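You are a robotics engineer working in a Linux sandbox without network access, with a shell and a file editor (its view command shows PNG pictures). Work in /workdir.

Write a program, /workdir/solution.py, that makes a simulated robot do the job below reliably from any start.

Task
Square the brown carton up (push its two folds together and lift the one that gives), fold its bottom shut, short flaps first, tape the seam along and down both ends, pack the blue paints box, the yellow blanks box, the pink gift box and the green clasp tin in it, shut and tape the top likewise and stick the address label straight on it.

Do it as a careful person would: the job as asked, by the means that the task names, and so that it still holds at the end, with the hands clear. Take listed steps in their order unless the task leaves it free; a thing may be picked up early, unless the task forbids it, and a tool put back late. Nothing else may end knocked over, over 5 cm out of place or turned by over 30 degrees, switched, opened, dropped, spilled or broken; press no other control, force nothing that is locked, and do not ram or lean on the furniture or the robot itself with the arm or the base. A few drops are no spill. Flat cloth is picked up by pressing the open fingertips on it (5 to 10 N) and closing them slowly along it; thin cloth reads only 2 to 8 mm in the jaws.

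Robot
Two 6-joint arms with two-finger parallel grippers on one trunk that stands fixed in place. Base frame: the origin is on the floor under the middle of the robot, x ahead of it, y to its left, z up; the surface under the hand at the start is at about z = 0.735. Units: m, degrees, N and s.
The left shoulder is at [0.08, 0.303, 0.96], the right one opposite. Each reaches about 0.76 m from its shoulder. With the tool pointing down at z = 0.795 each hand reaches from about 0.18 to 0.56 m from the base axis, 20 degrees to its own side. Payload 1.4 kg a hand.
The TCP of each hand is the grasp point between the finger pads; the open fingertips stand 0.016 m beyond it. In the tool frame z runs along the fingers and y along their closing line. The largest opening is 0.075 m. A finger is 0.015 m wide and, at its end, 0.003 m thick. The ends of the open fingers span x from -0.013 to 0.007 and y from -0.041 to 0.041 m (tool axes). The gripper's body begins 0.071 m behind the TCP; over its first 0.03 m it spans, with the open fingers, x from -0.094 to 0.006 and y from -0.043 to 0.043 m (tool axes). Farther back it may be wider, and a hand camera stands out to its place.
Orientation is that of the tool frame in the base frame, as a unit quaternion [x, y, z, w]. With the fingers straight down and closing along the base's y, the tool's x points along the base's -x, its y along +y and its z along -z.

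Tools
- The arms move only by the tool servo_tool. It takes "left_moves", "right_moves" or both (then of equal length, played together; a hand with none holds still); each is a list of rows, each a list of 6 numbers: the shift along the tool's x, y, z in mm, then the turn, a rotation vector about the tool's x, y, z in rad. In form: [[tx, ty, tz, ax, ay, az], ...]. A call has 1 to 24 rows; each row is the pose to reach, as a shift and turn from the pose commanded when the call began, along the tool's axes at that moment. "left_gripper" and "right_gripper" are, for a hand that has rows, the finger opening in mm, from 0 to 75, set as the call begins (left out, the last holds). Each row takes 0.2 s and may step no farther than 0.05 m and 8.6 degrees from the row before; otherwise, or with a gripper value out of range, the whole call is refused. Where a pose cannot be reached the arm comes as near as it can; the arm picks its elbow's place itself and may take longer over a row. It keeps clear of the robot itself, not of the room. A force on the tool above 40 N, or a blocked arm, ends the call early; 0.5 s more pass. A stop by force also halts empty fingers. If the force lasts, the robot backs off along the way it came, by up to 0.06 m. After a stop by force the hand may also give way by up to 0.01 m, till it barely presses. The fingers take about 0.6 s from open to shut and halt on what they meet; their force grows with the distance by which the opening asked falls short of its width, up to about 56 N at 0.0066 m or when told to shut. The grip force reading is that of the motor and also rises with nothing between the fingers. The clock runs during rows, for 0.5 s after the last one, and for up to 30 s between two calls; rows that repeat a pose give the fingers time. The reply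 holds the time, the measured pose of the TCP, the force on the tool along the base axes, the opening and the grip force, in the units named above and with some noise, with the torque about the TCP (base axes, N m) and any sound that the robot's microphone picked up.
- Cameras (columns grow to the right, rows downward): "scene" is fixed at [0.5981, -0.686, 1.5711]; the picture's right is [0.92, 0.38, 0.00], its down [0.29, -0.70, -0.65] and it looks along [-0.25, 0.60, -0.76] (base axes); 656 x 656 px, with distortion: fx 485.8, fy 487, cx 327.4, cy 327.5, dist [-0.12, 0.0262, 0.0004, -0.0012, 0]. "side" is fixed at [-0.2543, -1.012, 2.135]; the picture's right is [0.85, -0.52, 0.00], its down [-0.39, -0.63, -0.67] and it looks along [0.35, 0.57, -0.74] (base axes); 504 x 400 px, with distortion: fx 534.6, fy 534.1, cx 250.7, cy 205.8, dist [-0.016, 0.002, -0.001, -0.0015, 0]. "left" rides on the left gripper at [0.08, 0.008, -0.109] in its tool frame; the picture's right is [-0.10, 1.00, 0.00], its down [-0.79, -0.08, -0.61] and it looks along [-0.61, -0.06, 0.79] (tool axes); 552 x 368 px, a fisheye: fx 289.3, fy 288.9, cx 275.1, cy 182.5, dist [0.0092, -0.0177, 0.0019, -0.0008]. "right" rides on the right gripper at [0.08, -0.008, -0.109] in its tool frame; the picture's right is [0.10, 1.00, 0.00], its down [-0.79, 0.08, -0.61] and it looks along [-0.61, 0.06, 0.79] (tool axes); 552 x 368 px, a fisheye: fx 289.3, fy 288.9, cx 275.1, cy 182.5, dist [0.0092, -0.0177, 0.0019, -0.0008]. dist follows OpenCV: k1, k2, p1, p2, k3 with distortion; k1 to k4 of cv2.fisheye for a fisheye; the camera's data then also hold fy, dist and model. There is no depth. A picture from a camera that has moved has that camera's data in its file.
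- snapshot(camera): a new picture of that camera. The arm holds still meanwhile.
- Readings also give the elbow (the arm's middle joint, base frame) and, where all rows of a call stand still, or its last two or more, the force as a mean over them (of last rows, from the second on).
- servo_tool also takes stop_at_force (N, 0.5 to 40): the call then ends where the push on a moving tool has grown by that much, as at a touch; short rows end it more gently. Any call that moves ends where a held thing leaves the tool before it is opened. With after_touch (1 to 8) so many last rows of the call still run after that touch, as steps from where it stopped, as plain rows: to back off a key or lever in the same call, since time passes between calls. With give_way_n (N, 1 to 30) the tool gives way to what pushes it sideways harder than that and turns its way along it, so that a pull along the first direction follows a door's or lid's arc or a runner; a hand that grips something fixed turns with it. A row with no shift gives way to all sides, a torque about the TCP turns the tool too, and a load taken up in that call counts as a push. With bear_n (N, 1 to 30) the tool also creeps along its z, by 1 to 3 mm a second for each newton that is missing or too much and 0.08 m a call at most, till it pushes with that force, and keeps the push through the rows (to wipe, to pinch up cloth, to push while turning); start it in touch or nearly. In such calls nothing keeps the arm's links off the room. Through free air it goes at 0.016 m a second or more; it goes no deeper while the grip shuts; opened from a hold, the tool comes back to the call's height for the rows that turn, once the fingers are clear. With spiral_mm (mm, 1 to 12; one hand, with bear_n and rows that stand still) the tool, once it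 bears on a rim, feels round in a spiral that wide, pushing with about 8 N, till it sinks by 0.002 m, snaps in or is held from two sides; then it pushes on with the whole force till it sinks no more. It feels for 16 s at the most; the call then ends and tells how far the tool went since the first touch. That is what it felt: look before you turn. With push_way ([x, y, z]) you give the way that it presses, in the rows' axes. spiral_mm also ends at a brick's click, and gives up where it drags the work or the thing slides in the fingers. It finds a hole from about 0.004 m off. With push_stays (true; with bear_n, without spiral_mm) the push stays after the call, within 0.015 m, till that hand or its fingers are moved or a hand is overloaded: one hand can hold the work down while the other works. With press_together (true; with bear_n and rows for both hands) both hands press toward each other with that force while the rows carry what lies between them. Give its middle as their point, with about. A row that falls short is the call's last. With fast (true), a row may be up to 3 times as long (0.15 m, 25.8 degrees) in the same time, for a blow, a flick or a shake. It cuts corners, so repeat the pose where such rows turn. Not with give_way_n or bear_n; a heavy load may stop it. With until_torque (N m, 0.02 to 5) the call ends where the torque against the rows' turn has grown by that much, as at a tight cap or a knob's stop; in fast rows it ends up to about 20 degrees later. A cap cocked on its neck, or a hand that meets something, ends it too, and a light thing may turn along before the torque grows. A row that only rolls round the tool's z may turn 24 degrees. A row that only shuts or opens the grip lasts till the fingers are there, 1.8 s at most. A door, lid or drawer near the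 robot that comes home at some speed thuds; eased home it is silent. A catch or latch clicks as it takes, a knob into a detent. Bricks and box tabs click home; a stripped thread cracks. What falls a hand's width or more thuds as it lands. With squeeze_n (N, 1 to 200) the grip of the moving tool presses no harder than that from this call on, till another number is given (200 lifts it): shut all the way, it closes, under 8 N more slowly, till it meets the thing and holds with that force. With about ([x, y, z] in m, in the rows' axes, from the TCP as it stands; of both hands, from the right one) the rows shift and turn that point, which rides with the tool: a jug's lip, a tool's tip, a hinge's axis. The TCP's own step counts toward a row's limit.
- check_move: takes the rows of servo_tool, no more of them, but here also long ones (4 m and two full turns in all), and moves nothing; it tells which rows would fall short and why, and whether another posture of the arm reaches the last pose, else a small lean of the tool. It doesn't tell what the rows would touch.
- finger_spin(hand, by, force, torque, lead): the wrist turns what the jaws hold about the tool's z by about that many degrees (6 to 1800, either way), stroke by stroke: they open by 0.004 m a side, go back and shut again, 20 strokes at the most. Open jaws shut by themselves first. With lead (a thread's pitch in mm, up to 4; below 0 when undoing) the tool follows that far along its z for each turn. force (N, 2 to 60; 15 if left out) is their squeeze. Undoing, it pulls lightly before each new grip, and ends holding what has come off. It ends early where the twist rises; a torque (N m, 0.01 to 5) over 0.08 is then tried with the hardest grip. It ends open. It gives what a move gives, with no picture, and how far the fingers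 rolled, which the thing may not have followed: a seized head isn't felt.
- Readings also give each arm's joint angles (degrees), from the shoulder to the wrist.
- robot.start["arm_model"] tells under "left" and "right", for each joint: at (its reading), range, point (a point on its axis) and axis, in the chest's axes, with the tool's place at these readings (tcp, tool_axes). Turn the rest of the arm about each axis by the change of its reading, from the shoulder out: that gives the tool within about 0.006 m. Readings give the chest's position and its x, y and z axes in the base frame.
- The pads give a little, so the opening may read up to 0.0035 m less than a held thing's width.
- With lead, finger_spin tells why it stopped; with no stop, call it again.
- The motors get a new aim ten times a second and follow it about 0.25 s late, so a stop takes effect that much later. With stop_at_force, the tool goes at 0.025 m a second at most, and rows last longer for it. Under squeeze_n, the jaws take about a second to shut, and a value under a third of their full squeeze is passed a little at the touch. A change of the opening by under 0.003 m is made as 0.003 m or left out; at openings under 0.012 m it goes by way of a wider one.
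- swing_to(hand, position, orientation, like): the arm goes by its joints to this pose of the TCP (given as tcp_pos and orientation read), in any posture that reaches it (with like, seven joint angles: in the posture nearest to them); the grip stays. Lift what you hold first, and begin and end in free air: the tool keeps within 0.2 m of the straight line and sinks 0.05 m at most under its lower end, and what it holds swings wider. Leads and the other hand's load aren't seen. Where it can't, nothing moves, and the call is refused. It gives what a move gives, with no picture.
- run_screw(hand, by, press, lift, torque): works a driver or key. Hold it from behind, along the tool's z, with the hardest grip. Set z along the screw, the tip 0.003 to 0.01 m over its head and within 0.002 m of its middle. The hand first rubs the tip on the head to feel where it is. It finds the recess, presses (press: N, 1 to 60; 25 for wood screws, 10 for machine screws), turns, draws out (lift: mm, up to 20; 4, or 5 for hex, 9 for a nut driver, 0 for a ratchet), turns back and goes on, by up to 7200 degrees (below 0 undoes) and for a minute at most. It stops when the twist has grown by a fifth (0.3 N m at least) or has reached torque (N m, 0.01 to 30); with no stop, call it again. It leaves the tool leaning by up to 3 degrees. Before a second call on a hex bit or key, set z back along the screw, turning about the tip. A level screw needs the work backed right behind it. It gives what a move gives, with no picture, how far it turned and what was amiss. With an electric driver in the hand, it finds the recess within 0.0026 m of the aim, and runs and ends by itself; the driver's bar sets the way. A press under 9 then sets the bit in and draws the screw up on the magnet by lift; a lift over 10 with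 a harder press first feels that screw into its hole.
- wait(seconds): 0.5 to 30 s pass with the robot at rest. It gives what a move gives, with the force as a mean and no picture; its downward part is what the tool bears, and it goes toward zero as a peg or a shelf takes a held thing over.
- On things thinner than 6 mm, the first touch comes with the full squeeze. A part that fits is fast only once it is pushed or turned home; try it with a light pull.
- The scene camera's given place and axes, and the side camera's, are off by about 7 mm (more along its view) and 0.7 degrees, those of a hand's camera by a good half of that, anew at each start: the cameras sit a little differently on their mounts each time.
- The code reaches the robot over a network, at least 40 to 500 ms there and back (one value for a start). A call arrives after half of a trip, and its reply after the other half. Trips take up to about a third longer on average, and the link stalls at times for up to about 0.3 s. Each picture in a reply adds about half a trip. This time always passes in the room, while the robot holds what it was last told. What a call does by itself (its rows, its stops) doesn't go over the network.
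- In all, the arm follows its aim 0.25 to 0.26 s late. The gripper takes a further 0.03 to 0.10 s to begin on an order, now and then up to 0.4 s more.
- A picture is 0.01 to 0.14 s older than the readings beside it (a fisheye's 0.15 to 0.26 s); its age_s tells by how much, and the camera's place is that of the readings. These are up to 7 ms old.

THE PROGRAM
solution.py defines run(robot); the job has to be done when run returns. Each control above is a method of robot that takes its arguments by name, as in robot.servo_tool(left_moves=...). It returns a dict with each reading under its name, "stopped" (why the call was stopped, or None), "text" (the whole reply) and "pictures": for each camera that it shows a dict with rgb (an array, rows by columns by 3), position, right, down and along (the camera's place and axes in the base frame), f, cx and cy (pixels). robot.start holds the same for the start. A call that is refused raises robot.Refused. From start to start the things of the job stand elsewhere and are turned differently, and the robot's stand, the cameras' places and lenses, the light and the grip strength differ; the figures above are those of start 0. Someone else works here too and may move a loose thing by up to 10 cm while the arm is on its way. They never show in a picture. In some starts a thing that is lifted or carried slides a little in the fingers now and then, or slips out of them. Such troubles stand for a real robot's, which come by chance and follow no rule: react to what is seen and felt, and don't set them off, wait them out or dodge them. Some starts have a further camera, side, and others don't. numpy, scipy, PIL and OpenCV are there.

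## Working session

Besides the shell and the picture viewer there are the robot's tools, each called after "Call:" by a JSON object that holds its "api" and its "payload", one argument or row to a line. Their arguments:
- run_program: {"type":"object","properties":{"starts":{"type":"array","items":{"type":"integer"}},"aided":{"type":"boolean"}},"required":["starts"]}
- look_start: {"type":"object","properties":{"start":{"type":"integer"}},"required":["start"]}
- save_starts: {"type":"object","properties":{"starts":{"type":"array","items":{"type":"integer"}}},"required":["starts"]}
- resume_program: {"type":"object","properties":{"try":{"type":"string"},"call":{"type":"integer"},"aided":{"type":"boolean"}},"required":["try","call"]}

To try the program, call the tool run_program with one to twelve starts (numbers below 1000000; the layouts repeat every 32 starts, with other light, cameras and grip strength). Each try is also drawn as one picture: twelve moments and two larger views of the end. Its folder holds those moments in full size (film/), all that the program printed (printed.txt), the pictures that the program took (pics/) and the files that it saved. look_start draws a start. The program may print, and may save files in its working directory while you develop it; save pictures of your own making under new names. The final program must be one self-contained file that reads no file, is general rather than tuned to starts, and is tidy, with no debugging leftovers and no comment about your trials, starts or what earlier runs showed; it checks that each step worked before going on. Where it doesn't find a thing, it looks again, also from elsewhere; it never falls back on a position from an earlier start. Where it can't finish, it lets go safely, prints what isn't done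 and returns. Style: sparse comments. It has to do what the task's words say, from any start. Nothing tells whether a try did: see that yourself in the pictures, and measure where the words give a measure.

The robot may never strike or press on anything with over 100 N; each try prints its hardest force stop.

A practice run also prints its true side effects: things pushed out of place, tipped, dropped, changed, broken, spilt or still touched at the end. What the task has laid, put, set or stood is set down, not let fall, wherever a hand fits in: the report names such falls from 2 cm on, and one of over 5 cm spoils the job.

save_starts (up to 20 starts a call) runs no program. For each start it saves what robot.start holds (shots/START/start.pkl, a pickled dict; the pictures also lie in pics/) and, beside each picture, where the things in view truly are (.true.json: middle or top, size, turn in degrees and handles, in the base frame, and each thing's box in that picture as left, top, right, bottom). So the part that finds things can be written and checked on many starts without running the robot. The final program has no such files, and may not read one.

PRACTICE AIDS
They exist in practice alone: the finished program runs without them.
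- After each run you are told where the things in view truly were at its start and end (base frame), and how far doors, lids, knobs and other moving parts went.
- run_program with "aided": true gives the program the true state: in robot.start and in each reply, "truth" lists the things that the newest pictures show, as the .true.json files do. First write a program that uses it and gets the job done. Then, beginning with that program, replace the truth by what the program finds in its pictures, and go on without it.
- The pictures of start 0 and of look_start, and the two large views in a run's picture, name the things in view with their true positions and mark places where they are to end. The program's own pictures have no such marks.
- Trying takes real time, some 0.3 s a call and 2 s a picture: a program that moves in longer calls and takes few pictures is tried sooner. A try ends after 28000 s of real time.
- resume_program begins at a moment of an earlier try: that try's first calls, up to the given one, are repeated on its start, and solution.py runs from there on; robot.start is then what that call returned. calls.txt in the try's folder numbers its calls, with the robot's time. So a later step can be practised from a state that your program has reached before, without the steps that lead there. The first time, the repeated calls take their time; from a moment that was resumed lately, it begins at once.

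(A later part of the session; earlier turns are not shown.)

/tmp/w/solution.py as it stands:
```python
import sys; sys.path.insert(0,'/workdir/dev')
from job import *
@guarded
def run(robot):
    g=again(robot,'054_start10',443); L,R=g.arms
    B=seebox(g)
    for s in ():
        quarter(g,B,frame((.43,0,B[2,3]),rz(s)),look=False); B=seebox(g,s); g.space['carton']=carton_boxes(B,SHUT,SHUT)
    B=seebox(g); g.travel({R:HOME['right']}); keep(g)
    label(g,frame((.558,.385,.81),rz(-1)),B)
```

```bash
cd /workdir; ls; wc -l dev/*.py harness.py solution.py tools/*; cat solution.py
```

```text
dev
old
pics
runs
shots
solution.py
start0
tools
v
    28 dev/dbg.py
    85 dev/ex.py
   263 dev/eyes.py
   136 dev/geo.py
   166 dev/hands.py
    75 dev/harness.py
   188 dev/job.py
    50 dev/kin.py
    65 dev/plan.py
   375 dev/rig.py
    36 dev/rig0.py
   221 dev/see.py
    70 dev/see0.py
   233 dev/setup.py
    79 dev/things.py
    46 dev/vt.py
    15 solution.py
    51 tools/dry.py
     5 tools/last.sh
    20 tools/layouts.py
     2 tools/log.sh
    22 tools/maps.py
    21 tools/mont.py
     1 tools/oracle_more.py
    23 tools/plan_test.py
    13 tools/rect.py
     3 tools/show.sh
     7 tools/tru.py
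  2299 total
import sys; sys.path.insert(0,'/workdir/dev')
from setup import *; from harness import *
@guarded
def run(robot):
    g=again(robot,'059_start58',157); L,R=g.arms; C=planar(g.seen['flat']); Y=C[:3,1]
    L.contact, R.contact = vec(-0.003, -0.003, 0.016), UPPER_TIP
    def t(w): say(g.robot.n,w,'lag',(R.lag*1000).round(0),(L.lag*1000).round(0),'F',R.force,'P',R.pressing.round(1),R.width)
    for name,dn,rows in (('a',2,1),('b',2,0),('c',.5,0),('d',0,0),('e',2,0)):
        try:
            g.travel({L: up(at_fold(C, 0.015), 0.035), R: up(under_fold(C, 2, 0.015), 0.035)}, {L: 0, R: 0.008})
            g.move({L: at_fold(C, 0.015), R: under_fold(C, 2, 0.015)}, step=0.01); g.bear({L: -2 * UP, R: -dn * UP}); t(name)
            for s in ((.25,.5,.75,1) if rows else (1,)):
                g.move({L: at_fold(C,.015*(1-s)), R: under_fold(C, 2,.015*(1-s))}, step=0.005, push={L: -5*s * Y - 2 * UP, R: 5*s * Y - dn * UP}); t(s)
        except Failure as e: t('STOP')
        g.move({L: at_fold(C, 0.015), R: under_fold(C, 2, 0.015)},push={L:NONE,R:NONE}); g.move({L: up(at_fold(C, 0.015), 0.035), R: up(under_fold(C, 2, 0.015), 0.035)})wc: harness.py: No such file or directory
```

```bash
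cd /workdir; cat dev/geo.py dev/rig.py
```

```text
import math
import numpy as np
import cv2
from scipy.spatial.transform import Rotation as Rot


def vec(*a):
    return np.array(a, float)


def unit(v):
    return np.asarray(v, float) / np.linalg.norm(v)


def frame(p=(0, 0, 0), R=None):
    T = np.eye(4)
    T[:3, 3] = p
    if R is not None:
        T[:3, :3] = R
    return T


def turn(axis, deg):
    return cv2.Rodrigues(unit(axis) * np.radians(deg))[0]


def rx(deg):
    c, s = math.cos(math.radians(deg)), math.sin(math.radians(deg))
    return np.array([(1, 0, 0), (0, c, -s), (0, s, c)])


def ry(deg):
    c, s = math.cos(math.radians(deg)), math.sin(math.radians(deg))
    return np.array([(c, 0, s), (0, 1, 0), (-s, 0, c)])


def rz(deg):
    c, s = math.cos(math.radians(deg)), math.sin(math.radians(deg))
    return np.array([(c, -s, 0), (s, c, 0), (0, 0, 1)])


def inv(T):
    return frame(-T[:3, :3].T @ T[:3, 3], T[:3, :3].T)


def at(T, p):
    return np.asarray(p, float) @ T[:3, :3].T + T[:3, 3]


def rotvec(R):
    return Rot.from_matrix(R).as_rotvec()


def twist(x):
    return frame(x[:3], cv2.Rodrigues(np.array(x[3:6], float))[0])


def shifted(T, d):
    return frame(T[:3, 3] + d, T[:3, :3])


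def blend(A, B, s):
    w = rotvec(A[:3, :3].T @ B[:3, :3])
    return frame(A[:3, 3] * (1 - s) + B[:3, 3] * s, A[:3, :3] @ Rot.from_rotvec(w * s).as_matrix())


def apart(A, B):
    return np.linalg.norm(A[:3, 3] - B[:3, 3]), np.degrees(np.linalg.norm(rotvec(A[:3, :3].T @ B[:3, :3])))


def wrap(deg, period=360):
    return (deg + period / 2) % period - period / 2


def heading(v):
    return np.degrees(np.arctan2(v[1], v[0]))


DOWN = np.diag([-1.0, 1.0, -1.0])


def down(yaw=0, pitch=0, roll=0):
    """Fingers down, leaned forward by pitch towards the heading yaw, then rolled."""
    return rz(yaw) @ ry(-pitch) @ DOWN @ rz(roll)


class View:
    """One picture with its lens and pose."""

    def __init__(self, pic):
        self.rgb = np.ascontiguousarray(pic['rgb'])
        axes = np.column_stack([pic['right'], pic['down'], pic['along']])
        self.T = frame(pic['position'], Rot.from_matrix(axes).as_matrix())
        self.f = vec(pic['f'], pic.get('fy', pic['f']))
        self.c = vec(pic['cx'], pic['cy'])
        self.k = np.array(pic.get('dist', np.zeros(5)), float)
        self.fisheye = pic.get('model') == 'fisheye'
        self.h, self.w = self.rgb.shape[:2]

    def lens(self, P):
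        k = self.k
        if self.fisheye:
            r = np.hypot(P[..., 0], P[..., 1]) + 1e-12
            t = np.arctan2(r, P[..., 2])
            u = np.minimum(t, 1.4) ** 2
            s = t * (1 + u * (k[0] + u * (k[1] + u * (k[2] + u * k[3])))) / r
            return P[..., :2] * s[..., None] * self.f + self.c
        z = np.maximum(P[..., 2], 1e-3)
        x, y = P[..., 0] / z, P[..., 1] / z
        u = np.minimum(x * x + y * y, 1.5)
        s = 1 + u * (k[0] + u * (k[1] + u * k[4]))
        xd = x * s + 2 * k[2] * x * y + k[3] * (u + 2 * x * x)
        yd = y * s + k[2] * (u + 2 * y * y) + 2 * k[3] * x * y
        return np.stack([xd, yd], -1) * self.f + self.c

    def pixel(self, P, T=None):
        return self.lens(at(inv(self.T if T is None else T), P))

    def local_ray(self, uv):
        uv = np.asarray(uv, float)
        m = (uv - self.c) / self.f
        for _ in range(12):
            if self.fisheye:
                t = np.linalg.norm(m, axis=-1, keepdims=True) + 1e-12
                d = np.concatenate([m * np.sin(t) / t, np.cos(t)], -1)
            else:
                d = np.concatenate([m, np.ones_like(m[..., :1])], -1)
            m = m + (uv - self.lens(d)) / self.f
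        return d / np.linalg.norm(d, axis=-1, keepdims=True)

    def ray(self, uv):
        return self.local_ray(uv) @ self.T[:3, :3].T

    def ground(self, uv, z):
        d = self.ray(uv)
        return self.T[:3, 3] + d * ((z - self.T[2, 3]) / np.minimum(d[..., 2], -1e-3))[..., None]
from kin import *
import re
from scipy.spatial.distance import cdist

TABLE = 0.735
DRAG, DRAG_PER_LOAD = vec(0.4, 0.34, 0.05, 0.8, 0.85, 0.8), vec(0.05, 0.15, 0.22, 0.33, 0.4, 0.3)
SAG, SAG_PER_LOAD = vec(0, 0.06, 0.1, -0.06, 0.09, 0), vec(0, -0.03, -0.06, 0.05, -0.46, 0)
STIFF = np.radians(vec(80, 80, 80, 10, 10, 10))
ERROR_MEAN = np.r_[np.zeros(6), 0.25, 0.15, 0.1, 0.5, 0.5, 1.0, np.zeros(2), np.zeros(5), np.zeros(6)]
ERROR_SPREAD = np.r_[1.0, 1.5, 1.5, 3, 2, 4, 0.15, 0.12, 0.1, 0.35, 0.3, 0.6, 0.8, 0.5, 7, 6, 3, 0.5, 1.0, 4, 4, 4, 0.35, 0.35, 0.35]
MM_DEG = np.r_[[1e-3] * 3, [np.pi / 180] * 3]
FREE_LOW = np.maximum(LOW + 6, (-100, -50, 35, -90, -90, -120))
TIP, UP, NONE = vec(-0.003, 0, 0.016), vec(0, 0, 1), vec(0, 0, 0)


def tip(p, R, point=TIP):
    """The tool pose that has this point of the hand at p."""
    return frame(vec(*p) - R @ vec(*point), R)


def up(T, height):
    return shifted(T, height * UP)


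class Failure(Exception):
    pass


def hand_balls(width):
    """The hand as spheres (x, y, z, radius) in the tool frame."""
    balls = [(x, y * (width / 2 + 0.0015 + 0.0125 * t), 0.014 - 0.087 * t, 0.002 + 0.0125 * t)
             for t in (0, 0.15, 0.33, 0.55, 0.8) for y in (-1, 1)
             for x in np.linspace(0.005 - 0.012 * t, -0.011 - 0.068 * t, 2 + int(3 * t))]
    balls += [(x, y, -0.088, 0.019) for x in (-0.077, -0.044, -0.011) for y in (-0.033, 0, 0.033)]
    balls += [(-0.044, 0, z, 0.038) for z in (-0.13, -0.165, -0.2)]
    return np.array(balls + [(0.085, 0, -0.115, 0.022), (0.045, 0, -0.125, 0.015), (0.015, 0, -0.13, 0.015)])


def placed(T, balls):
    return np.c_[at(T, balls[:, :3]), balls[:, 3]]


def arm_gap(a, b):
    """The gap between two arms' spheres, less what the robot keeps free by itself."""
    return (cdist(a[:, :3], b[:, :3]) - a[:, 3:] - b[:, 3]).min() - 0.02


def box_gaps(points, frames, halves):
    d = np.abs((points - frames[:, None, :3, 3]) @ frames[:, :3, :3]) - halves[:, None]
    return (np.linalg.norm(np.maximum(d, 0), axis=2) + np.minimum(d.max(2), 0)).min(0)


def stacked(boxes):
    return [np.array(part) for part in zip(*boxes)]


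def clearance(boxes, balls):
    return (box_gaps(balls[:, :3], *stacked(boxes)) - balls[:, 3]).min()


def filling(boxes):
    """Spheres that fill these boxes."""
    balls = []
    for T, half in boxes:
        r = np.clip(min(half), 0.016, 0.03)
        spans = [np.linspace(-h, h, 1 + int(np.ceil(h / 0.8 / r))) for h in np.maximum(np.subtract(half, 0.75 * r), 0)]
        points = at(T, np.stack(np.meshgrid(*spans), -1).reshape(-1, 3))
        balls.append(np.c_[points, np.full(len(points), r)])
    return np.vstack(balls)


class Space(dict):
    """What the arms keep clear of: for each name, boxes as (frame, half sizes)."""

    def boxes(self, without=()):
        trunk = [(frame((0, 0, 0.75)), (0.12, 0.42, 0.21)), (frame((0, 0, 1.2)), (0.05, 0.06, 0.4))]
        return trunk + [box for name, group in self.items() if name not in without for box in group]

    def ruler(self, without=(), table=TABLE):
        frames, halves = stacked(self.boxes(without))
        return lambda balls: (np.minimum(box_gaps(balls[:, :3], frames, halves), balls[:, 2] - table) - balls[:, 3]).min()


class Arm:
    """An arm's commanded pose and a model of where its hand truly is.

    error holds joint offsets, backlash, wrist droop, the base's misplacement and the camera's.
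    """

    held, hold, weight, heavy, cargo, astray = None, None, 0.0, NONE, np.zeros((0, 4)), False

    def __init__(self, name, side, reading):
        self.name, self.side = name, side
        self.error = ERROR_MEAN.copy()
        self.contact = TIP
        self.note(reading)
        self.rebase()

    def rebase(self):
        self.way, self.push, self.astray = np.zeros(6), NONE, False
        self.sent, self.aim = self.read, self.link(self.motor, self.way)

    def note(self, r):
        self.read = frame(r[self.name + '_tcp_pos'], Rot.from_quat(r[self.name + '_orientation']).as_matrix())
        self.motor = joints_of(self.side, r[self.name + '_joint angles'])
        self.width = r[self.name + '_grip_width']
        self.force = vec(*r[self.name + '_ft_force'])  #dbg

    def droop(self, q, e):
        _, P, A = forward(self.side, q)
        heavy = at(forward(self.side, q)[0], (-0.044, 0, -0.11))
        load = np.cross(heavy - P[3:5], (0, 0, -1))
        return np.r_[0, 0, 0, e[12:14] * np.tanh((load * A[3:5]).sum(1) / 0.02), 0]

    def stand(self, e):
        B = frame((0.06, 0.3 * self.side, 0.96))
        return B @ twist(np.r_[e[14:19], 0] * MM_DEG) @ inv(B)

    def link(self, motor, way, e=None):
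        e = self.error if e is None else e
        return motor + e[:6] - e[6:12] * way + self.droop(motor, e)

    def hand(self, motor, way, e=None):
        e = self.error if e is None else e
        return self.stand(e) @ forward(self.side, self.link(motor, way, e))[0]

    @property
    def pose(self):
        return self.hand(self.motor, self.way)

    @property
    def goal(self):
        return self.stand(self.error) @ forward(self.side, self.aim)[0]

    @property
    def touch(self):
        return at(self.pose, self.contact)

    @property
    def lag(self):
        return self.touch - at(self.goal, self.contact)

    def angles(self, T):
        return inverse(self.side, inv(self.stand(self.error)) @ T)[0]

    def room(self, T):
        q, room = inverse(self.side, inv(self.stand(self.error)) @ T)
        q = q - self.error[:6]
        return min(room + 3, (q - LOW).min() - 1.5, (HIGH - q).min() - 1.5, inverse(self.side, forward(self.side, q)[0])[1] + 3)

    def within(self, T, margin=3):
        """The pose, leaned about the fingertips as little as it takes to be in reach."""
        end = at(T, TIP)
        across = rz(heading(end - (0.06, 0.3 * self.side, 0))) @ vec(0, -1, 0)
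        for lean in [0] + [k * s for k in range(3, 64, 3) for s in (1, -1)]:
            S = tip(end, turn(across, lean) @ T[:3, :3])
            if self.room(S) >= margin:
                return S
        return T

    def shape(self, width=None):
        """A function that gives the arm from its elbow on, with what it carries, as spheres for given link angles."""
        hand, stand = np.vstack([hand_balls(self.width if width is None else width), self.cargo]), self.stand(self.error)
        share = np.linspace(0, 1, 6)[:, None]

        def balls(q):
            T, P, _ = forward(self.side, q)
            bend = P[2] - 0.06 * (rz(q[0]) @ ry(q[1] + q[2]))[:, 0]
            links = np.vstack([P[2], bend + (P[3] - bend) * share, (P[3] + P[4]) / 2])
            return placed(stand, np.vstack([placed(T, hand), np.c_[links, np.full(8, 0.036)]]))
        return balls

    def balls(self, T=None, width=None):
        return self.shape(width)(self.aim if T is None else self.angles(T))

    def lever(self, q, point=None):
        return jacobian(self.side, q, at(forward(self.side, q)[0], self.contact if point is None else point))[:3]

    def burden(self, q):
        """By how many degrees friction holds each joint back, and by how many its load does."""
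        T, P, A = forward(self.side, q)
        middles = [(P[1] + P[2]) / 2, (P[2] + P[3]) / 2, (P[3] + P[4]) / 2, at(T, (-0.044, 0, -0.1))]
        own = sum(np.cross(p - P, (0, 0, -w)) * (np.arange(6) <= last)[:, None]
                  for p, w, last in zip(middles, (12.8, 9.8, 3.9, 7.8), (1, 2, 3, 5)))
        own = (own * A).sum(1)
        carried = -self.lever(q, self.heavy)[2] * self.weight
        total = own + carried - self.push @ self.lever(q)
        return DRAG + DRAG_PER_LOAD * np.abs(total), SAG + SAG_PER_LOAD * own - carried / STIFF

    @property
    def pressing(self):
        """The force that the hand puts on what it touches, reckoned from how far the joints are held back."""
        drag, sag = self.burden(self.motor)
        torque = (inverse(self.side, self.sent)[0] - self.motor - sag - drag * self.way) * STIFF
        weight = 1 / (drag * STIFF + 0.15)
        return np.linalg.lstsq(self.lever(self.motor).T * weight[:, None], torque * weight, rcond=None)[0]

    def order(self, q, push=None, extra=0):
        """The pose to command so that the links come to q against friction and backlash, and push with that force."""
        self.push = self.push if push is None else push
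        self.way = np.clip(self.way + (q - self.aim) / 0.25, -1, 1)
        self.aim = q
        e = self.error
        drag, sag = self.burden(q)
        motor = q - e[:6] - self.droop(q - e[:6], e) + (e[6:12] + drag) * self.way + sag + extra
        motor += self.lever(q).T @ self.push / STIFF
        return forward(self.side, np.clip(motor, LOW - 1, HIGH + 1))[0]


def strides(knots, pace, n=None):
    """Joint angles at even steps along these knots, each of which is passed."""
    lengths = np.array([np.max(np.abs(b - a) / vec(0.7, 0.7, 0.8, 1, 1, 1.1)) for a, b in zip(knots, knots[1:])]) + 1e-6
    counts = np.ceil(lengths / pace).astype(int)
    while counts.sum() < (n or 0):
        counts[np.argmax(lengths / counts)] += 1
    return [a + (b - a) * (k + 1) / m for a, b, m in zip(knots, knots[1:], counts) for k in range(m)]


class Rig:
    def __init__(self, robot):
        self.robot, self.space, self.heard = robot, Space(), ''
        self.L, self.R = Arm('left', 1, robot.start), Arm('right', -1, robot.start)
        self.arms = (self.L, self.R)

    def call(self, name, **args):
        r = getattr(self.robot, name)(**args)
        if 'left_tcp_pos' in r:
            for arm in self.arms:
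                arm.note(r)
        return r

    def other(self, arm):
        return self.R if arm is self.L else self.L

    def send(self, orders, jaws=None, **options):
        """Play commanded poses, given for each arm in lists of equal length; jaws gives openings."""
        rows = {arm: [arm.sent] for arm in orders}
        for poses in zip(*orders.values()):
            ends = [(rows[arm][-1], T) for arm, T in zip(orders, poses)]
            n = 1 + int(max(np.max(np.divide(apart(*pair), (0.047, 8.2))) for pair in ends))
            for arm, pair in zip(orders, ends):
                rows[arm] += [blend(*pair, (k + 1) / n) for k in range(n)]
        total = len(rows[arm]) - 1
        done = int(np.ceil(total / np.ceil(total / 24)))
        args = {arm.name + '_gripper': min(75.0, 1000.0 * width) for arm, width in (jaws or {}).items() if arm in rows}
        for arm in rows:
            steps = inv(arm.sent) @ np.array(rows[arm][1:done + 1])
            args[arm.name + '_moves'] = np.c_[steps[:, :3, 3] * 1000, rotvec(steps[:, :3, :3])].tolist()
        r = self.call('servo_tool', **args, **options)
        self.heard += ' '.join(re.findall('heard: (.*)', r['text']))
        if r['stopped']:
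            for arm in self.arms:
                arm.rebase()
            raise Failure(r['stopped'].split(';')[0].split(': ')[-1])
        short = re.search(r'(\w+) hand out of reach\D*(\d+).*?short by ([\d.]+) m and ([\d.]+) deg', r['text'])
        done, miss = (int(short[2]), vec(short[3], short[4])) if short else (done, 0)
        for arm, (*_, before, last) in ((arm, rows[arm][:done + 1]) for arm in rows):
            arm.sent = last
            if short and short[1] == arm.name:
                arm.sent, arm.astray = blend(last, before, min(1, np.mean(miss / np.add(apart(last, before), 1e-6)))), True
        if np.any(miss > vec(0.03, 15)):
            for arm in rows:
                arm.aim = arm.link(arm.motor, arm.way)
            raise Failure(f'the {short[1]} arm is in the way of the robot')
        if done < total:
            self.send({arm: rows[arm][done + 1:] for arm in rows}, **options)

    def move(self, paths, step=0.03, swing=6.0, push=None, rows=1, **options):
        """Take the hands through true poses along straight lines, in step with each other."""
        paths = {arm: np.reshape(path, (-1, 4, 4)) for arm, path in paths.items()}
        dense = {arm: [arm.goal] for arm in paths}
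        for i in range(max(map(len, paths.values()))):
            ends = {arm: (dense[arm][-1], path[min(i, len(path) - 1)]) for arm, path in paths.items()}
            n = max(rows, 1 + int(max(np.max(np.divide(apart(*ends[arm]), (step, swing))) for arm in paths) - 1e-6))
            for arm in paths:
                dense[arm] += [blend(*ends[arm], (k + 1) / n) for k in range(n)]
        for arm in paths:
            if min(arm.room(T) for T in dense[arm][1:]) < min(-2.5, arm.room(dense[arm][0]) - 0.5):
                raise Failure(f'the {arm.name} hand cannot reach there')
        orders = {}
        for arm in paths:
            forces = np.linspace(arm.push, (push or {}).get(arm, arm.push), len(dense[arm]))
            orders[arm] = [arm.order(arm.angles(T), F) for T, F in zip(dense[arm][1:], forces[1:])]
        self.send(orders, **options)

    def route(self, arm, end, balls, other):
        """Link angles from where the arm is to end that keep clear of things and of the other arm's spheres."""
        ruler, chance = self.space.ruler(), np.random.default_rng(0)
        ends = [balls(arm.aim), balls(end)]
        gaps = [min(ruler(b), arm_gap(b, other)) for b in ends]

        def clear(q):
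            b = balls(q)
            away = [np.linalg.norm(b[0, :3] - e[0, :3]) for e in ends]
            need = min(0.028, *(g + 0.15 * d - 0.002 for g, d in zip(gaps, away)))
            return ruler(b) > need and arm_gap(b, other) > need

        def free(a, b):
            return clear(b) and all(map(clear, chance.permutation(strides([a, b], 2.5))))

        def nearest(tree, q):
            return min(tree, key=lambda branch: np.abs(branch[-1] - q).sum())

        trees, knots = ([[arm.aim]], [[end]]), [arm.aim, end] if free(arm.aim, end) else None
        for k in range(2500):
            if knots:
                break
            spread = min(15 + k / 10, 45) * vec(0.7, 0.8, 1, 1, 0.8, 0.8)
            q = arm.aim + (end - arm.aim) * chance.uniform(-0.1, 1.1) + spread * (chance.normal(size=6) - (0, 0.6, 0.4, 0, 0, 0))
            q = np.clip(q, FREE_LOW, HIGH - 6)
            branch = nearest(trees[k % 2], q)
            q = branch[-1] + (q - branch[-1]) * min(1, chance.uniform(5, 30) / np.abs(q - branch[-1]).max())
            if free(branch[-1], q):
                trees[k % 2].append(branch + [q])
                across = nearest(trees[1 - k % 2], q)
                if free(q, across[-1]):
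                    knots = (branch + [q] + across[::-1])[::1 - 2 * (k % 2)]
        for _ in range(40 if knots and len(knots) > 2 else 0):
            i, j = np.sort(chance.choice(len(knots) - 1, 2, replace=False))
            a, b = (knots[n] + (knots[n + 1] - knots[n]) * np.clip(chance.uniform(-0.5, 1.5), 0, 1) for n in (i, j))
            if free(a, b):
                knots = knots[:i + 1] + [a, b] + knots[j + 1:]
                knots = [q for q, last in zip(knots, [None] + knots) if last is None or np.abs(q - last).max() > 1e-6]
            if len(knots) == 2:
                break
        return knots

    def travel(self, goals, jaws=None, pace=7.0):
        """Take the hands to true poses by their joints, round what is in the way."""
        for arm in goals:
            arm.push = NONE
            if arm.astray:
                self.call('swing_to', hand=arm.name, position=arm.sent[:3, 3].tolist(),
                          orientation=Rot.from_matrix(arm.sent[:3, :3]).as_quat().tolist())
                arm.astray = False
        ends = {arm: arm.angles(goals[arm]) if arm in goals else arm.aim for arm in self.arms}
        shapes = {arm: arm.shape(max(arm.width, (jaws or {}).get(arm, 0))) for arm in self.arms}
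        if min(arm.room(T) for arm, T in goals.items()) < -2.5:
            raise Failure('a place is out of reach')
        for first, second in (self.arms, self.arms[::-1]):
            knots = {arm: self.route(arm, ends[arm], shapes[arm], shapes[other](q))
                     for arm, other, q in ((first, second, second.aim), (second, first, ends[first])) if arm in goals}
            if all(knots.values()):
                break
        else:
            raise Failure('there is no free way for the hands')
        n = max(len(strides(k, pace)) for k in knots.values())
        ways = {arm: strides(k, pace, n) for arm, k in knots.items()}
        if len(ways) == 1 or all(arm_gap(*map(lambda arm, q: shapes[arm](q), ways, qs)) > 0.028 for qs in zip(*ways.values())):
            self.send({arm: [arm.order(q) for q in way] for arm, way in ways.items()}, jaws)
        else:
            for arm, k in knots.items():
                self.send({arm: [arm.order(q) for q in strides(k, pace)]}, jaws)

    def settle(self, *arms, tolerance=0.003):
        """Let free hands come to rest, and nudge them once if they stand off their goals."""
        self.send({arm: [arm.sent] for arm in arms})
        orders = {}
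        for arm in arms:
            if apart(arm.pose, arm.goal)[0] > tolerance:
                miss = np.clip(arm.aim - arm.link(arm.motor, arm.way), -1.5, 1.5)
                miss *= np.abs(miss) > vec(0.2, 0.2, 0.25, 0.4, 0.5, 1)
                extra = np.where(miss * arm.way > 0, miss, 0)
                arm.way = np.where(miss == 0, arm.way, np.sign(miss))
                orders[arm] = [arm.order(arm.aim, extra=extra)] * 2
        if orders:
            self.send(orders)

    def grip(self, arm, width, squeeze=200, rows=2):
        self.send({arm: [arm.sent] * rows}, {arm: width}, squeeze_n=squeeze)
        return arm.width

    def bear(self, push, rows=2):
        """Change the forces with which the hands push where they are."""
        self.move({arm: arm.goal for arm in push}, push=push, rows=rows)
```

```bash
cd /workdir; cat dev/setup.py
```

```text
from hands import *

SEAM = 112
UPPER_TIP = vec(-0.003, 0.007, 0.016)


def at_fold(C, gap=0.0):
    """The left hand at the fold of the flat carton that stays."""
    return C @ tip((0, 0.185 + gap, 0.004), rx(-38) @ down(), (-0.003, -0.003, 0.016))


def fold_point(angle):
    return vec(0, -0.035, CARD) + rx(-angle) @ vec(0, -2 * HALF_SHORT, 0)


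def under_fold(C, angle, gap=0.0):
    """The right hand at the fold that gives, when that has been raised by an angle."""
    R = rx(np.interp(angle, (60, 140), (38, 15))) @ down(0, np.interp(angle, (20, 90), (0, 15)))
    return C @ tip(fold_point(angle) - (0, gap, 0), R, UPPER_TIP)


def pinch(pitch, aside=15):
    return ry(pitch) @ rz(aside) @ down(0, 90, -90)


def on_top_flap(x):
    """The poses from before to round the uppermost bottom flap of the lying carton."""
    middle = tube(x) @ vec(0, 0, 0, 1) * 2 - planar(x) @ vec(0, HALF_SHORT, CARD / 2, 1)
    top = frame(middle[:3], rz(x[2]))
    return [top @ frame((-0.142, 0, 0.022), pinch(42)), top @ frame((-0.095, 0, 0.002), pinch(25))]


class Setup(Hands):
    """Making room, and raising the flat carton to an open one that stands bottom up."""

    def squaring_room(self, x):
        """The spheres that carton and hands take while it is dragged to x and squared there."""
        C, flat = planar(x), self.seen['flat']
        sweep = [box for s in (0.25, 0.5, 0.75, 1) for box in bulk_of('flat', flat + s * np.r_[x[:2] - flat[:2], wrap(x[2] - flat[2])])]
        lean = [(C @ frame((0, 0.195, 0), rx(-45)) @ frame((0, 0, 0.075)), (0.13, 0.02, 0.075))]
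        hands = [self.L.balls(at_fold(C, 0.015), 0), self.R.balls(under_fold(C, 2, 0.015), 0.008)]
        return np.vstack([filling(sweep + lean), *hands])

    def parking(self, reserved):
        """A place where the tape gun can be changed from the hold by which it is fetched to that for taping, with the former."""
        R, boxes, options = self.R, self.space.boxes(('flat', 'gun', *GOODS)), []
        goods, test = [self.space[name] for name in GOODS if name in self.space], self.graspable(R, 'gun')
        hold = next((hold for hold in BY_HANDLE if test(planar(self.seen['gun']) @ hold)), BY_HANDLE[-1])
        for x in itertools.product(np.arange(0.28, 0.66, 0.03), np.arange(-0.62, -0.2, 0.03), (-110, -95, -80, -65, 65, 80, 95, 110)):
            room = min(R.room(up(planar(x) @ T, high)) for T in (hold, FOR_TAPING) for high in (0, 0.05))
            if room > 3 and x[0] > self.near + 0.06 and x[1] > self.right + 0.07:
                gun = filling(bulk_of('gun', x))
                hand = np.vstack([R.balls(planar(x) @ T, 0.045) for T in (hold, FOR_TAPING)])
                gap = min(clearance(bulk_of('gun', x), reserved), clearance(boxes, np.vstack([gun, hand])) - 0.01)
                crowd = sum(clearance(thing, np.vstack([gun, hand])) < 0.015 for thing in goods)
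                options.append((min(gap, 0.03) * 600 + min(room, 12) - 6 * crowd + 20 * min(x[1] - self.right, 0.14), gap, vec(*x)))
        return max(options, key=lambda option: option[0], default=(0, -1, None))[1:] + (hold,)

    def plan_table(self):
        """Choose where the carton is squared and worked on, and where the tape gun waits."""
        self.bench = frame((max(0.43, self.near + 0.09), 0, TABLE), rz(SEAM))
        boxes, spots, least = self.space.boxes(('flat', 'gun', *GOODS)), [], max(0.39, self.near + 0.06)
        self.turning = np.array([(*at(self.bench, p), 0.05) for p in grid(*[np.linspace(-0.12, 0.12, 7)] * 2, 0.03).reshape(-1, 3)
                                 if np.hypot(*p[:2]) < 0.13])
        for x in itertools.product(least + vec(0, 0.025, 0.05), np.arange(-0.14, 0.1, 0.03), (-10, 0, 10, 20, 30)):
            x = vec(*x)
            poses = on_top_flap(np.r_[x, 0]) + [under_fold(planar(x), a) for a in (2, 90, 140)]
            if min(self.L.room(at_fold(planar(x))), *map(self.R.room, poses)) > 3:
                gap = min(clearance(boxes, self.squaring_room(x)), *(clearance(boxes, self.R.balls(T)) + 0.02 for T in poses[:2]))
                spots.append((np.abs((x - (0.42, -0.02, 3)) / (0.05, 0.06, 20)).sum() - 300 * min(gap, 0.025), x))
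        plans = []
        for cost, x in sorted(spots, key=lambda spot: spot[0])[:8]:
            room = np.vstack([self.squaring_room(x), self.turning])
            gap, park, hold = self.parking(room)
            plans.append((cost - 200 * min(gap, 0.02), x, park, hold, room))
            if gap > 0.02:
                break
        _, self.squaring, self.park, self.by_handle, room = min(plans, key=lambda plan: plan[0])
        hands = [self.R.balls(planar(self.park) @ T, 0.045) for T in (self.by_handle, FOR_TAPING)]
        self.reserved = np.vstack([room, filling(bulk_of('gun', self.park)), *hands])

    def relay_gun(self, x, hold):
        if not self.R.held:
            self.take(self.R, 'gun', hold)
        self.put(self.R, x)

    def clear_table(self):
        """Move the goods out of the way of the work, and the tape gun to where it waits."""
        for name in GOODS:
            self.check_on(name)
        self.plan_table()
        say('plan', self.squaring, self.park)  #dbg
        for turn_no in range(4):
            in_the_way = [name for name in GOODS if clearance(self.space[name], self.reserved) < 0.01]
            moved = [self.attempt(self.restage, name, self.reserved) for name in in_the_way]
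            if in_the_way and not any(moved):
                self.attempt(self.slide, in_the_way[turn_no % len(in_the_way)], self.reserved)
        self.attempt(self.take, self.R, 'gun', self.by_handle)
        self.gun_home = self.seen['gun']
        self.attempt(self.relay_gun, self.park, self.by_handle)

    def check_on(self, name):
        """Look for a thing anew if the scene camera shows that it is no longer where it was."""
        pic = self.look('scene')
        fit = self.refit(name, [pic], self.seen[name], 0.015)
        if fit.shown > 0.6 and fit.support < 0.45:
            self.search(name, pic)

    def see_flat(self):
        self.stand_aside(filling(self.space['flat'])[:, :3], self.arms)
        pic = self.look('scene')
        if not self.note_down('flat', self.refit('flat', [pic], self.seen['flat'], 0.04), 0.7):
            self.search('flat', pic)
        return self.seen['flat']

    def drag_flat(self):
        """Slide the flat carton under two fingertips to where it is squared."""
        for _ in range(5):
            x = self.see_flat()
            by = np.r_[self.squaring[:2] - x[:2], wrap(self.squaring[2] - x[2])]
            if np.abs(by / (0.012, 0.018, 6)).max() < 1:
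                return
            by /= np.ceil(abs(by[2]) / 50 + 1e-6)
            line = rz(-x[2] - by[2] / 2)[:, 1]
            line *= min(0.13, 0.095 / (abs(line[0]) + 1e-6))

            def tips(s, high=0.0):
                return {arm: arm.within(tip(at(planar(x + s * by), arm.side * line + (0.011 + high) * UP),
                                            rx(-15 * arm.side) @ down(0, 10))) for arm in self.arms}

            self.travel(tips(0, 0.05), {self.L: 0, self.R: 0})
            self.move(tips(0), step=0.015)
            self.bear({arm: -4 * UP for arm in self.arms})
            way = [tips(s) for s in np.linspace(0.2, 1, 5)]
            pull = {arm: 1.5 * units((way[-1][arm] - way[-2][arm])[:3, 3]) - 4 * UP for arm in self.arms}
            self.move({arm: [poses[arm] for poses in way] for arm in self.arms}, step=0.015, push=pull)
            self.bear({arm: NONE for arm in self.arms})
            self.move(tips(1, 0.04), step=0.02)
            self.seen['flat'], self.space['flat'] = x + by, bulk_of('flat', x + by)
        raise Failure('the carton does not slide')

    def raise_fold(self):
        """Push the two folds together and carry the one that gives up and over, beyond square."""
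        L, R = self.arms
        C = planar(self.seen['flat'])
        Y = C[:3, 1]
        L.contact, R.contact = vec(-0.003, -0.003, 0.016), UPPER_TIP
        self.travel({L: up(at_fold(C, 0.015), 0.035), R: up(under_fold(C, 2, 0.015), 0.035)}, {L: 0, R: 0.008})
        self.move({L: at_fold(C, 0.015), R: under_fold(C, 2, 0.015)}, step=0.01)
        self.bear({L: -2 * UP, R: -2 * UP})
        self.move({L: at_fold(C), R: under_fold(C, 2)}, step=0.005, push={L: -5 * Y - 2 * UP, R: 5 * Y - 2 * UP})
        start = {arm: arm.touch for arm in self.arms}
        self.tell('touch', L, R)  #dbg
        for force, lift in ((14, 0), (18, 0.012), (22, 0.02), (26, 0.026), (28, 0.035)):
            self.move({L: at_fold(C), R: up(under_fold(C, 2), lift)}, rows=3, push={L: -force * Y - 2 * UP, R: force * Y + 0.5 * UP})
            closed, risen = (R.touch - start[R] - L.touch + start[L]) @ Y, (R.touch - start[R])[2]
            self.tell((force, round(closed, 3), round(risen, 3)), L, R)  #dbg
            if closed > 0.035:
                raise Failure('a fingertip slipped over the fold')
            if risen > 0.022:
                break
        else:
            raise Failure('the fold does not rise')
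        for angle, aim, share in ((25, 0.185, 1), (45, 0.185, 1), (65, 0.185, 1), (85, 0.185, 1), (100, 0.185, 1), (110, 0.12, 1),
                                  (112, 0.09, 1), (125, 0.11, 1), (140, 0.11, 1), (120, 0.1, 0.4), (95, 0.03, 0)):
            bracing = L.push.any() and angle < 112
            way, arc = unit(vec(0, aim, 0) - fold_point(angle)), rx(-angle)[:, 2]
            force = C[:3, :3] @ way * min(14, share * min(0.1 + 0.016 * angle, 0.9) / 0.15 / max(way @ arc, 0.05))
            self.move({L: at_fold(C) if bracing else L.within(shifted(at_fold(C), 0.1 * Y + 0.13 * UP)), R: under_fold(C, angle)},
                      step=0.015, push={R: force, L: bracing * (-(force @ Y) * Y - 2 * UP)})
            self.tell(angle, L, R)  #dbg
        self.move({R: shifted(R.goal, 0.03 * UP - 0.04 * Y)})
        L.contact = R.contact = TIP

    def watch(self, shape, x, spread, shift=0.03, turns=(-10, -5, 0, 5, 10), least=0.6):
        """The carton's shape as the scene camera sees it, if need be with the free hands drawn aside."""
        for again in (False, True):
            if again:
                self.stand_aside(shape.corners(x).reshape(-1, 3), [arm for arm in self.arms if not arm.push.any() and not arm.held])
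            pic = self.look('scene')
            fit = Fit([pic], shape, seek([pic], shape, x, shift, turns), spread, (9, 6, 4, 3, 2.5))
            self.robot.judge_carton(pic, shape, fit)  #dbg
            if fit.support > least and fit.shown > (0.3 if again else 0.55):
                return fit.x
        raise Failure('the carton is not as it should be')

    def see_tube(self):
        """Where the lying carton is and how far it has been raised."""
        self.space['flat'] = [(planar(self.seen['flat']) @ frame((0, 0.07, 0.077)), (0.13, 0.17, 0.08))]
        self.stand_aside(filling(self.space['flat'])[:, :3], self.arms)
        pic, shape = self.look('scene'), carton_shape(tube, OPEN)
        starts = [seek([pic], shape, np.r_[self.seen['flat'], shear, OPEN], 0.05, (-10, 0, 10)) for shear in (10, -5, -20, -40, -60, -85)]
        fit = max((Fit([pic], shape, x, (0.03, 0.03, 10, 10, 0, 0, 0, 0), (9, 6, 4, 3, 2.5)) for x in starts), key=lambda f: f.count * f.support)
        self.robot.judge_carton(pic, shape, fit)  #dbg
        if fit.support < 0.6:
            raise Failure('the carton is not as it should be')
        self.seen['flat'], self.space['flat'] = fit.x[:3], carton_bulk(tube(fit.x), OPEN, OPEN)
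        return fit.x

    def stand_up(self, x):
        """Pinch the lying carton by a bottom flap and stand it bottom up at the bench."""
        R, (before, around) = self.R, on_top_flap(x)
        self.travel({R: before}, {R: 0.065})
        self.move({R: around}, step=0.015)
        self.move({R: up(around, 0.02)}, rows=5, jaws={R: 0}, squeeze_n=200)
        self.tell('pinch', R)  #dbg
        if not 0.0012 < R.width < 0.006:
            raise Failure('the flap is not pinched')
        C, D = frame(around[:3, 3], rz(x[2])), self.bench @ frame((0, HALF_SHORT, 0), rz(90))
        way = [C @ frame((0.01, 0, 0.115), pinch(35)), frame((D[0, 3], -0.02, 1.03), rz(-25) @ pinch(65)),
               frame((D[0, 3], -0.07, 1.02), rz(-80) @ pinch(90)), D @ frame((0, 0, 0.26), pinch(100))]
        self.move({R: way}, step=0.025)
        self.move({R: D @ frame((0, 0, 0.222), pinch(95))}, step=0.01)
        self.grip(R, 0.04, rows=3)
        self.move({R: D @ frame((0.003, 0, 0.28), pinch(105))})
        del self.space['flat']
        self.place_carton(up(self.bench, 0.127), OPEN, OPEN)

    def place_carton(self, B, upper, lower):
        self.box, self.upper, self.lower = B, upper, lower
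        self.space['carton'] = carton_bulk(B, upper, lower)

    def see_carton(self, upper=None, loose=0, **options):
        """The frame of the standing carton, given roughly how its upper flaps stand."""
        high, upper = self.box[2, 3], self.upper if upper is None else upper
        x = np.r_[self.box[:2, 3], heading(self.box[:3, 0]), 0, upper]
        x = self.watch(carton_shape(lambda x: planar(x, high), self.lower), x, (0.03, 0.03, 10, 6 * (loose > 0), *[loose] * 4), **options)
        self.shear = x[3]
        self.place_carton(planar(x, high), x[4:], self.lower)
        return self.box

    def tell(self, what, *arms):  #dbg
        say(self.robot.n, what, *['%s lag %s P %s' % (a.name[0], (a.lag * 1000).round(0), a.pressing.round(0)) for a in arms], self.robot.peek())  #dbg
```

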